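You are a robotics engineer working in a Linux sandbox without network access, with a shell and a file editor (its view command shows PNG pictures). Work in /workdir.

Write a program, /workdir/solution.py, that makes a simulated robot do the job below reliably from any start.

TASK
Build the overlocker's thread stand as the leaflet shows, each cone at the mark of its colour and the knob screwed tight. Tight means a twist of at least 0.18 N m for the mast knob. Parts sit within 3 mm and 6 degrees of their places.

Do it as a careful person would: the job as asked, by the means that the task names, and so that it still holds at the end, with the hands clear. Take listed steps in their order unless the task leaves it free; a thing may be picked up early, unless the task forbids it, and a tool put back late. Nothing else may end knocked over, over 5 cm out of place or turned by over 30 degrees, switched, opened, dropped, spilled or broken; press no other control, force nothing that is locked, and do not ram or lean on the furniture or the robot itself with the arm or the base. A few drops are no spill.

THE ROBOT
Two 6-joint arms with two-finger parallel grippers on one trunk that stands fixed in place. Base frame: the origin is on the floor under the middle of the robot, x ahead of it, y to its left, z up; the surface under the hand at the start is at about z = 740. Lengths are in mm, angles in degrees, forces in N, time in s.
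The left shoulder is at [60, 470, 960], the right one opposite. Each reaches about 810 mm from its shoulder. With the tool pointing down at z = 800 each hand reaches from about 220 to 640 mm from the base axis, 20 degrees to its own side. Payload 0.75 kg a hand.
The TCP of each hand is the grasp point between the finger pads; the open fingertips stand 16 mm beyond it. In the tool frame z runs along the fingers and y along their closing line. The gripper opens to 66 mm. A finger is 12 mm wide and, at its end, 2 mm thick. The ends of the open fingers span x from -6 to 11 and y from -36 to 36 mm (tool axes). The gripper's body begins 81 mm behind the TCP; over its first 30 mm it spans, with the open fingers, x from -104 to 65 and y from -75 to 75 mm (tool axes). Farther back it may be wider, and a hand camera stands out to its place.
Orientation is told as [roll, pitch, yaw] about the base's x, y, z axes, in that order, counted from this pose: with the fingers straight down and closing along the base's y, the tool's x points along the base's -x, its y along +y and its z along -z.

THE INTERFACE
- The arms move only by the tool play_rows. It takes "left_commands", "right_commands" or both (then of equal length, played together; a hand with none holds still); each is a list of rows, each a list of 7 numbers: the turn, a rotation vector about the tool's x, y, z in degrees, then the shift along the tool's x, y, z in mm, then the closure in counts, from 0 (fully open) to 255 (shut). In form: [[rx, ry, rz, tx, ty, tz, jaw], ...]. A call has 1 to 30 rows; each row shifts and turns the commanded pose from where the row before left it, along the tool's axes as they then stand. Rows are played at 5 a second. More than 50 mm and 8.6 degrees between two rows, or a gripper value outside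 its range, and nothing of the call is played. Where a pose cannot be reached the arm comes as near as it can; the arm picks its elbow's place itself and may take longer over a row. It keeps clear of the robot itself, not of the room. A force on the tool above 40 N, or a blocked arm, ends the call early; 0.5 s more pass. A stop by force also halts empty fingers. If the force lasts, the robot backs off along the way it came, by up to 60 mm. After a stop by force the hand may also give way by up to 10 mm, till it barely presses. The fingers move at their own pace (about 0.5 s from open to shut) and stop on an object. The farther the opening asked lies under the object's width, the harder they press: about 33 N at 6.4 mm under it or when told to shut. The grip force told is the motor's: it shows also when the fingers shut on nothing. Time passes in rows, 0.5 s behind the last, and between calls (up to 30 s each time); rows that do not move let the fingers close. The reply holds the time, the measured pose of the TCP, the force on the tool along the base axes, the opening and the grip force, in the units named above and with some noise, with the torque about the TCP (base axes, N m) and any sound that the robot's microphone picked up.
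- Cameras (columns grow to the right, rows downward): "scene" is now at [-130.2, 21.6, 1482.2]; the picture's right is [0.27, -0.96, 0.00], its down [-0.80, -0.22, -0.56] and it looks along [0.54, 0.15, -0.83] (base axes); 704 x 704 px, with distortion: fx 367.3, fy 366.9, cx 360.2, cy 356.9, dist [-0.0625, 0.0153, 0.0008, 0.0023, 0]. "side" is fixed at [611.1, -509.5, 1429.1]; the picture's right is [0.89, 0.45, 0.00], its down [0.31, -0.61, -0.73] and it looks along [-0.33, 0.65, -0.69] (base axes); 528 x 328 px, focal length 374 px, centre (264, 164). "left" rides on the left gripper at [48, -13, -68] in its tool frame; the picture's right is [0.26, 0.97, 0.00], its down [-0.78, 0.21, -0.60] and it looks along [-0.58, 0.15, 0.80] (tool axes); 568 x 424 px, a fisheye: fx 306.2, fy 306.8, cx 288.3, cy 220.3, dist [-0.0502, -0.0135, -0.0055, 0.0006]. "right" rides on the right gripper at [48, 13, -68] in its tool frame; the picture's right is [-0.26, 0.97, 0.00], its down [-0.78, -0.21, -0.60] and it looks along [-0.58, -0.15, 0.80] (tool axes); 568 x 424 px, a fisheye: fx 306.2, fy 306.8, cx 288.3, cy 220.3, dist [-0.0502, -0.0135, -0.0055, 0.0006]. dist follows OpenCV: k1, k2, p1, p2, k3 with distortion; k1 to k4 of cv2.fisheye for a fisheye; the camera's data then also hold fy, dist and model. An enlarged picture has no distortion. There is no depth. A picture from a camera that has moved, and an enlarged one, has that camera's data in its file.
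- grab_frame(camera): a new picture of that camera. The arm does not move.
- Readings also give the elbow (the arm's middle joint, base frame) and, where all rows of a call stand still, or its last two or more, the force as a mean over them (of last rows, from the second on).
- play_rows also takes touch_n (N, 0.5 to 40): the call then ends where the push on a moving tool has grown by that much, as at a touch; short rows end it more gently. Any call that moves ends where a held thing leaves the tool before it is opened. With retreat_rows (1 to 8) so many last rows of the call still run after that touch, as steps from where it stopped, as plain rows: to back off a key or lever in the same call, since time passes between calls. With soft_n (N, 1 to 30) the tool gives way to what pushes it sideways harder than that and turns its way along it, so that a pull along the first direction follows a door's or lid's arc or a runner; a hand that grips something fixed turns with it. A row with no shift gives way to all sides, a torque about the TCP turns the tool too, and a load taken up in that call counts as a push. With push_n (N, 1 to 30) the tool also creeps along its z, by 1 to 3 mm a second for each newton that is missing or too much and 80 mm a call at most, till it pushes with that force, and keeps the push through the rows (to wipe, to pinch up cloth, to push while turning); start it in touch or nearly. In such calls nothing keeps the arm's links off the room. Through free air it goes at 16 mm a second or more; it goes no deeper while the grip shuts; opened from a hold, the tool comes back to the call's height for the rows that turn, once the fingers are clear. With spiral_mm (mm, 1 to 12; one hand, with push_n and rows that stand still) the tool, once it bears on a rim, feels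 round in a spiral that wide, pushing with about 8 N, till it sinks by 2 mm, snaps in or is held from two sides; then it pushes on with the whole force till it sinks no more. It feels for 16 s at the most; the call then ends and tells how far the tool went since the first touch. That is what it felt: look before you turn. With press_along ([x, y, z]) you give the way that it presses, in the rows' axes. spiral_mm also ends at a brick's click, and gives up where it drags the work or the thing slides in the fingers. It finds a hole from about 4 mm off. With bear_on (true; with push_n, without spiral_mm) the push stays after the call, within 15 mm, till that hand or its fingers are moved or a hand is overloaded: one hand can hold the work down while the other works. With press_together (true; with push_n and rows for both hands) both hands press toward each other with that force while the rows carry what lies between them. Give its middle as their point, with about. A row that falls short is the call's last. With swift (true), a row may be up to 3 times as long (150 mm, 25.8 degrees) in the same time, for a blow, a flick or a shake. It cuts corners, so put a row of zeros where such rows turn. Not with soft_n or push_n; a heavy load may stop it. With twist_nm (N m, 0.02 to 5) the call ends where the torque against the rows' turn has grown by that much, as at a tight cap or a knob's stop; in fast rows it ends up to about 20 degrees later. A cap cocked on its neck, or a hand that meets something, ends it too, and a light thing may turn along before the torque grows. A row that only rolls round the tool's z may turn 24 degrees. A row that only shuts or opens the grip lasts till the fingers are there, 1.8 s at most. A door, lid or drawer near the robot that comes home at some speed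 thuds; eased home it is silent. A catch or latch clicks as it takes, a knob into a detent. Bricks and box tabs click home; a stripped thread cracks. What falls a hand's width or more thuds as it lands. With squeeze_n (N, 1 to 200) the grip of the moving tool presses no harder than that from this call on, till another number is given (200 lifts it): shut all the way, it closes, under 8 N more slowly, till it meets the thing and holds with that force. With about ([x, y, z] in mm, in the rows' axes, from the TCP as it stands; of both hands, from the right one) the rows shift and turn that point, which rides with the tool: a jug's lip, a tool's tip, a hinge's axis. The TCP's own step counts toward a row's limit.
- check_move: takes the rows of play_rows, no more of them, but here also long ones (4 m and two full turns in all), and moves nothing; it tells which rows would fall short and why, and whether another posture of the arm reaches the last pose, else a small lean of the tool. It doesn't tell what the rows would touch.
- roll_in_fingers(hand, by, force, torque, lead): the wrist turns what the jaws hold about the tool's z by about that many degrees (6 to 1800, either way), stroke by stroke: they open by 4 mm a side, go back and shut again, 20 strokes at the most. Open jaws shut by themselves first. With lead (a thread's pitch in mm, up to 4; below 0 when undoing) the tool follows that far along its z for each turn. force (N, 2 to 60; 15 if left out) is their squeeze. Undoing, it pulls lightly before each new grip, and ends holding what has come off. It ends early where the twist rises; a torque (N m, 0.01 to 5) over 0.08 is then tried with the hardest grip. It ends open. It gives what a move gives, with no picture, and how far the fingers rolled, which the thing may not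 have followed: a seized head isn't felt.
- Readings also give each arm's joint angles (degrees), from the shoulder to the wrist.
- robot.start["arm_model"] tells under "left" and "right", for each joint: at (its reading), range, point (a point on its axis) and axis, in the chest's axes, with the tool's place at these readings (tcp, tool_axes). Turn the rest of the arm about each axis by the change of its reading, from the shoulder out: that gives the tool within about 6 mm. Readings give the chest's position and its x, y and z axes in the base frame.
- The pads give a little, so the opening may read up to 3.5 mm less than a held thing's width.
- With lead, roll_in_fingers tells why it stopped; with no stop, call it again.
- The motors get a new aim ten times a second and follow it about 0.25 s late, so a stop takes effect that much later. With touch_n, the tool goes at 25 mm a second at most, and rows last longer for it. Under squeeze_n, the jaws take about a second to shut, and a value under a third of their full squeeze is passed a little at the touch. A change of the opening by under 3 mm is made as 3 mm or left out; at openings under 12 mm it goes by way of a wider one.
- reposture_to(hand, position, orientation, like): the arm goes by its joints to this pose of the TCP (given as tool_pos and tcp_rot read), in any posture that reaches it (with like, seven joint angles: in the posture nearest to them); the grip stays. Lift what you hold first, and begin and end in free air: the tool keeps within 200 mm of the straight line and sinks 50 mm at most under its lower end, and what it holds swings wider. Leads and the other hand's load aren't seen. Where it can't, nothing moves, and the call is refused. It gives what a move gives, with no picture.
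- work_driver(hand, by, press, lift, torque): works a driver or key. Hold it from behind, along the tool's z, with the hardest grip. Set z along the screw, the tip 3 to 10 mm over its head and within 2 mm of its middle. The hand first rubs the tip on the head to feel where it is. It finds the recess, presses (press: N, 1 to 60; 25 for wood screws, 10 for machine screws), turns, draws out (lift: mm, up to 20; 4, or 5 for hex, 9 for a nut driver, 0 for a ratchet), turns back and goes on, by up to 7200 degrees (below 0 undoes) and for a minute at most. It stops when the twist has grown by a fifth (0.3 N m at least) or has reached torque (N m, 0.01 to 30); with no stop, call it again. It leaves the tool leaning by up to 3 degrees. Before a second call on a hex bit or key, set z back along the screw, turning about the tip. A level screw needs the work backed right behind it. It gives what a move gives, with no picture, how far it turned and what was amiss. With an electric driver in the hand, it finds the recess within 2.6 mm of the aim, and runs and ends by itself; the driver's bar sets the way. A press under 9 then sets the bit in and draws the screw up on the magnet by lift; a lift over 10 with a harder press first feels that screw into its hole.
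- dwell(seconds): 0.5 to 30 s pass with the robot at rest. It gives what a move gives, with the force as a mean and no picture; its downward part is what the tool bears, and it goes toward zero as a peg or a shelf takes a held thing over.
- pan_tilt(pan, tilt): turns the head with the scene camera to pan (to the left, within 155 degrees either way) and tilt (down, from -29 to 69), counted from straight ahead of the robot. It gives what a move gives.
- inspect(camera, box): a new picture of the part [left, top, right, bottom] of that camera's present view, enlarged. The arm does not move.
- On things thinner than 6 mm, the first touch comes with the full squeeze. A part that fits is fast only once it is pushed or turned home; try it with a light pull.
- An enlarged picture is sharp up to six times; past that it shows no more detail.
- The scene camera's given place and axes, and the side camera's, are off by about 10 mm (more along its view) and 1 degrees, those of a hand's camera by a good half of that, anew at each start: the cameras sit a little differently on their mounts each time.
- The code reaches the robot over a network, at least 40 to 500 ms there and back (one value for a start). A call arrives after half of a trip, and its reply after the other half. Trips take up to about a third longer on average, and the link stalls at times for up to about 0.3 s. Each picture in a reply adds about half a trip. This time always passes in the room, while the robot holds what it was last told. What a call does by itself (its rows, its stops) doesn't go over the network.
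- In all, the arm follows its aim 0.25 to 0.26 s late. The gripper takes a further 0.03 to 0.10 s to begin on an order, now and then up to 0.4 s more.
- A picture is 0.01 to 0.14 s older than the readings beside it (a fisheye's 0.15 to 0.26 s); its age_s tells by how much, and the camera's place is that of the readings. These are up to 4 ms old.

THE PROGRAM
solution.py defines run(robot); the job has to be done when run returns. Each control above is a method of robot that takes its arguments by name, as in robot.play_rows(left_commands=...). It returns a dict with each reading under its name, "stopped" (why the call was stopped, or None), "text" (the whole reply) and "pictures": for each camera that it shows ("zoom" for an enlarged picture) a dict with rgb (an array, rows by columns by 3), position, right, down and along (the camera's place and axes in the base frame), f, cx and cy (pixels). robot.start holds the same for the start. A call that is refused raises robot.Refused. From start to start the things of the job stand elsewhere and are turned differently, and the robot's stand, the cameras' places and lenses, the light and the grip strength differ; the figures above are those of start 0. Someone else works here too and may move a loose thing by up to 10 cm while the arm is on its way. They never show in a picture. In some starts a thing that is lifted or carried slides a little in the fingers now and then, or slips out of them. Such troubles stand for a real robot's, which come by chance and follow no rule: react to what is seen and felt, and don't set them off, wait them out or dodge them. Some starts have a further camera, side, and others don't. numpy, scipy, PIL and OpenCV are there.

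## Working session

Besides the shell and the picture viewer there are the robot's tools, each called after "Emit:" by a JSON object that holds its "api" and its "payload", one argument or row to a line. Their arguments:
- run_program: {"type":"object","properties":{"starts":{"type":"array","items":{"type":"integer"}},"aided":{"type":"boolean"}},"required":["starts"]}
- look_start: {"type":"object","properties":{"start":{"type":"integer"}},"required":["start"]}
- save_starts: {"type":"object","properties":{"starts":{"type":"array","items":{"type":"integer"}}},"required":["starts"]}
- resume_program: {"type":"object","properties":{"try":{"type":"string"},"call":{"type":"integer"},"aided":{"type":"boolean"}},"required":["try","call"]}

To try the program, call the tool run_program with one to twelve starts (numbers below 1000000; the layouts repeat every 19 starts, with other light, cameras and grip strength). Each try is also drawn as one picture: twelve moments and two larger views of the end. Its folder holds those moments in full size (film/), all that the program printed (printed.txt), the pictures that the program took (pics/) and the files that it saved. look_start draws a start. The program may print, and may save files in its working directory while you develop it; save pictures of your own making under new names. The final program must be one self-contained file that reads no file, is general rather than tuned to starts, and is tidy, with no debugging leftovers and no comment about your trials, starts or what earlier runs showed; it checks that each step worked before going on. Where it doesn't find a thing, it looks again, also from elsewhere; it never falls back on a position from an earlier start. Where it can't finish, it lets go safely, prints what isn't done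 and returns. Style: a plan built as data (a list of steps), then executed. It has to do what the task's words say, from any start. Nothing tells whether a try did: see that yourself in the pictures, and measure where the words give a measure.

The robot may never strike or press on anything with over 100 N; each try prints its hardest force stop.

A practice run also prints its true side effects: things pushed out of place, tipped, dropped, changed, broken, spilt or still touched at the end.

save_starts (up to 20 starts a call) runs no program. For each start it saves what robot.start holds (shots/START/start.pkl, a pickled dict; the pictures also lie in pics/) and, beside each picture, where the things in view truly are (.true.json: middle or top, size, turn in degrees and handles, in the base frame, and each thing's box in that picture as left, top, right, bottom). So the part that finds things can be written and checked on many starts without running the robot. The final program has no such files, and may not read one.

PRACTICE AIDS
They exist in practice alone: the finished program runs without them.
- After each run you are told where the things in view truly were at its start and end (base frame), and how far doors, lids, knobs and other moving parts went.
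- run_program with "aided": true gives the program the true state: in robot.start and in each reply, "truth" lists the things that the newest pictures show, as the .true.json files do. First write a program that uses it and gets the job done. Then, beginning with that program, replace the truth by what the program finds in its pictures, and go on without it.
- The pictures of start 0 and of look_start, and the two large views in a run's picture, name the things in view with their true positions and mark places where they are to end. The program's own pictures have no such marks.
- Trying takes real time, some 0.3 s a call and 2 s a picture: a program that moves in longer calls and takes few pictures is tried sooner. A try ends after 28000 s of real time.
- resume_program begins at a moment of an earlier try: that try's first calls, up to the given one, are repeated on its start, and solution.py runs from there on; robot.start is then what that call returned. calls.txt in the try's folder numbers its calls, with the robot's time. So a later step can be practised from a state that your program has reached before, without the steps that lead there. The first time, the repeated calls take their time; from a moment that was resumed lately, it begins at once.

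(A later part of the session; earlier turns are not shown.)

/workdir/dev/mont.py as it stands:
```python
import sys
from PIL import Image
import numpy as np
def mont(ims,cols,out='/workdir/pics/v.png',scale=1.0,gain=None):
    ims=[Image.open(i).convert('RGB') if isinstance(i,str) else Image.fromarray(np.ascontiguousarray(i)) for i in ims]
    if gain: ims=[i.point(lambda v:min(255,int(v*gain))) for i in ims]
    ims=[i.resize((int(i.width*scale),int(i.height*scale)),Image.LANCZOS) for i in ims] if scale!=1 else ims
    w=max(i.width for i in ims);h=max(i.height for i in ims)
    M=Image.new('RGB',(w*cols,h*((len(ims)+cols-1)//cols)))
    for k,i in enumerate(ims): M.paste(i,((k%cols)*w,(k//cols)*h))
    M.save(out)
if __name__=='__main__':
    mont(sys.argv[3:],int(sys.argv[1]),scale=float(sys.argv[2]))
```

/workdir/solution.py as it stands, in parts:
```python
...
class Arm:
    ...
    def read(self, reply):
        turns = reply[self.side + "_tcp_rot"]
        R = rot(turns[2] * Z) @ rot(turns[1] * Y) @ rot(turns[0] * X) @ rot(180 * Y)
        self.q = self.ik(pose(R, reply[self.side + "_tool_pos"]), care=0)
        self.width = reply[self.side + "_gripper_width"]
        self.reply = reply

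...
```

```bash
cd /workdir; cmp solution.py runs/042_start1054/solution.py && echo "same as tested"; wc -l solution.py; grep -n "^\s*#\|  # " solution.py | cut -c1-150; grep -n -i "truth\|pickle\|debug\|trial\|earlier\|\bstart [0-9]\|imwrite\|open(" solution.py; grep -n "print(" solution.py; python3 - <<'E'
import ast,re
s=open('/workdir/solution.py').read(); t=ast.parse(s)
names=[n.name for n in ast.walk(t) if isinstance(n,(ast.FunctionDef,ast.ClassDef))]
for n in t.body:
    if isinstance(n,ast.Assign):
        names+=[x.id for tg in n.targets for x in ast.walk(tg) if isinstance(x,ast.Name)]
print('unused:',[n for n in set(names) if len(re.findall(r'\b'+n+r'\b',s))<2])
E
cd runs; python3 ../dev/mont.py 4 0.5 $(for s in 1043 1044 1045 1046 1047 1048 1049 1050 1051 1052 1053 1054; do ls 042_start$s/pics/*left.png | tail -1; done)
```

```text
same as tested
2127 solution.py
19:# ---------------------------------------------------------------- geometry
116:# ---------------------------------------------------------------- pictures
236:# An outline is an array with a row for each point: its place, its tangent, and the weights
237:# of red, green and blue by which the picture is brighter to its left than to its right.
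352:# ---------------------------------------------------------------- shapes
436:# The stand's frame lies in the middle of its base's top, with the colour marks towards -x.
454:# The robot's own platform, and the foot and the turret of an arm that stands on it.
516:# The gripper, in the tool's frame. A finger's sections are (z, least x, most x, inner y, outer y).
551:# ---------------------------------------------------------------- the arms
749:# ---------------------------------------------------------------- calibration
845:# ---------------------------------------------------------------- the scene
962:# ---------------------------------------------------------------- the parts
1219:# ---------------------------------------------------------------- looking and moving
1464:# ---------------------------------------------------------------- handling the parts
1469:# How a part may have moved in the fingers: turned by an angle, sunk by a length, and shifted within a reach.
1818:# ---------------------------------------------------------------- the job
1825:# Where a part is aimed, try after try, beside the place in which it is to be fitted.
2093:                print(f"{step.kind.name}: {setback}")
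2117:        print(f"Nothing is built: {setback}.")
2124:        print("The thread stand is built and its knob is tight.")
2126:        print(f"Stopped: {setback}. Not fitted: {', '.join(step.kind.name for step in plan)}.")
unused: []
```

View /workdir/pics/v.png

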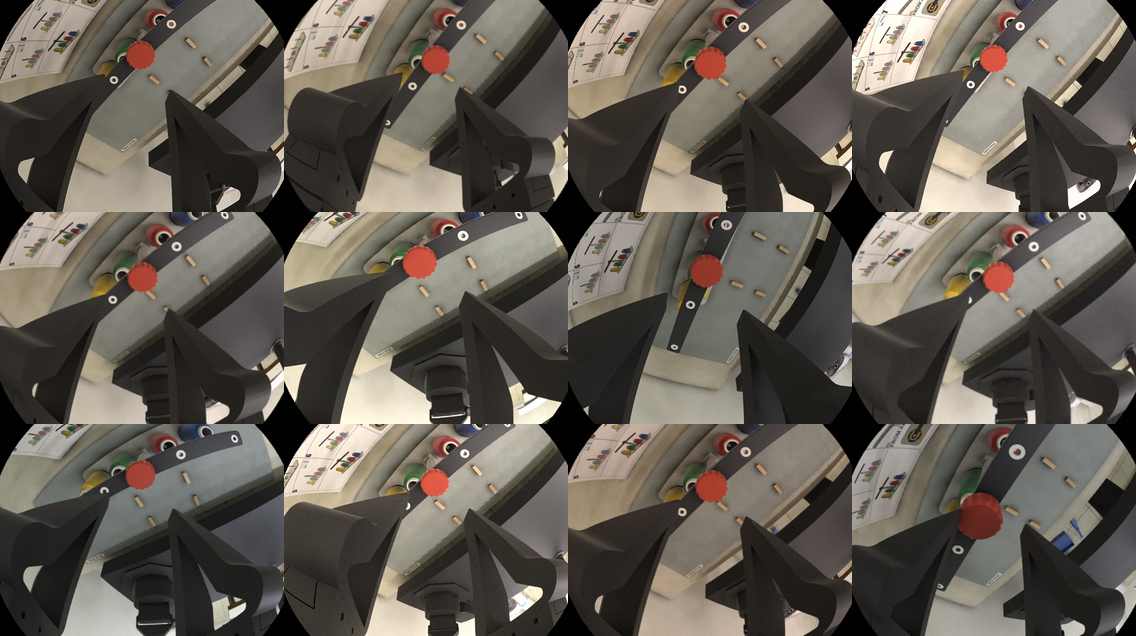

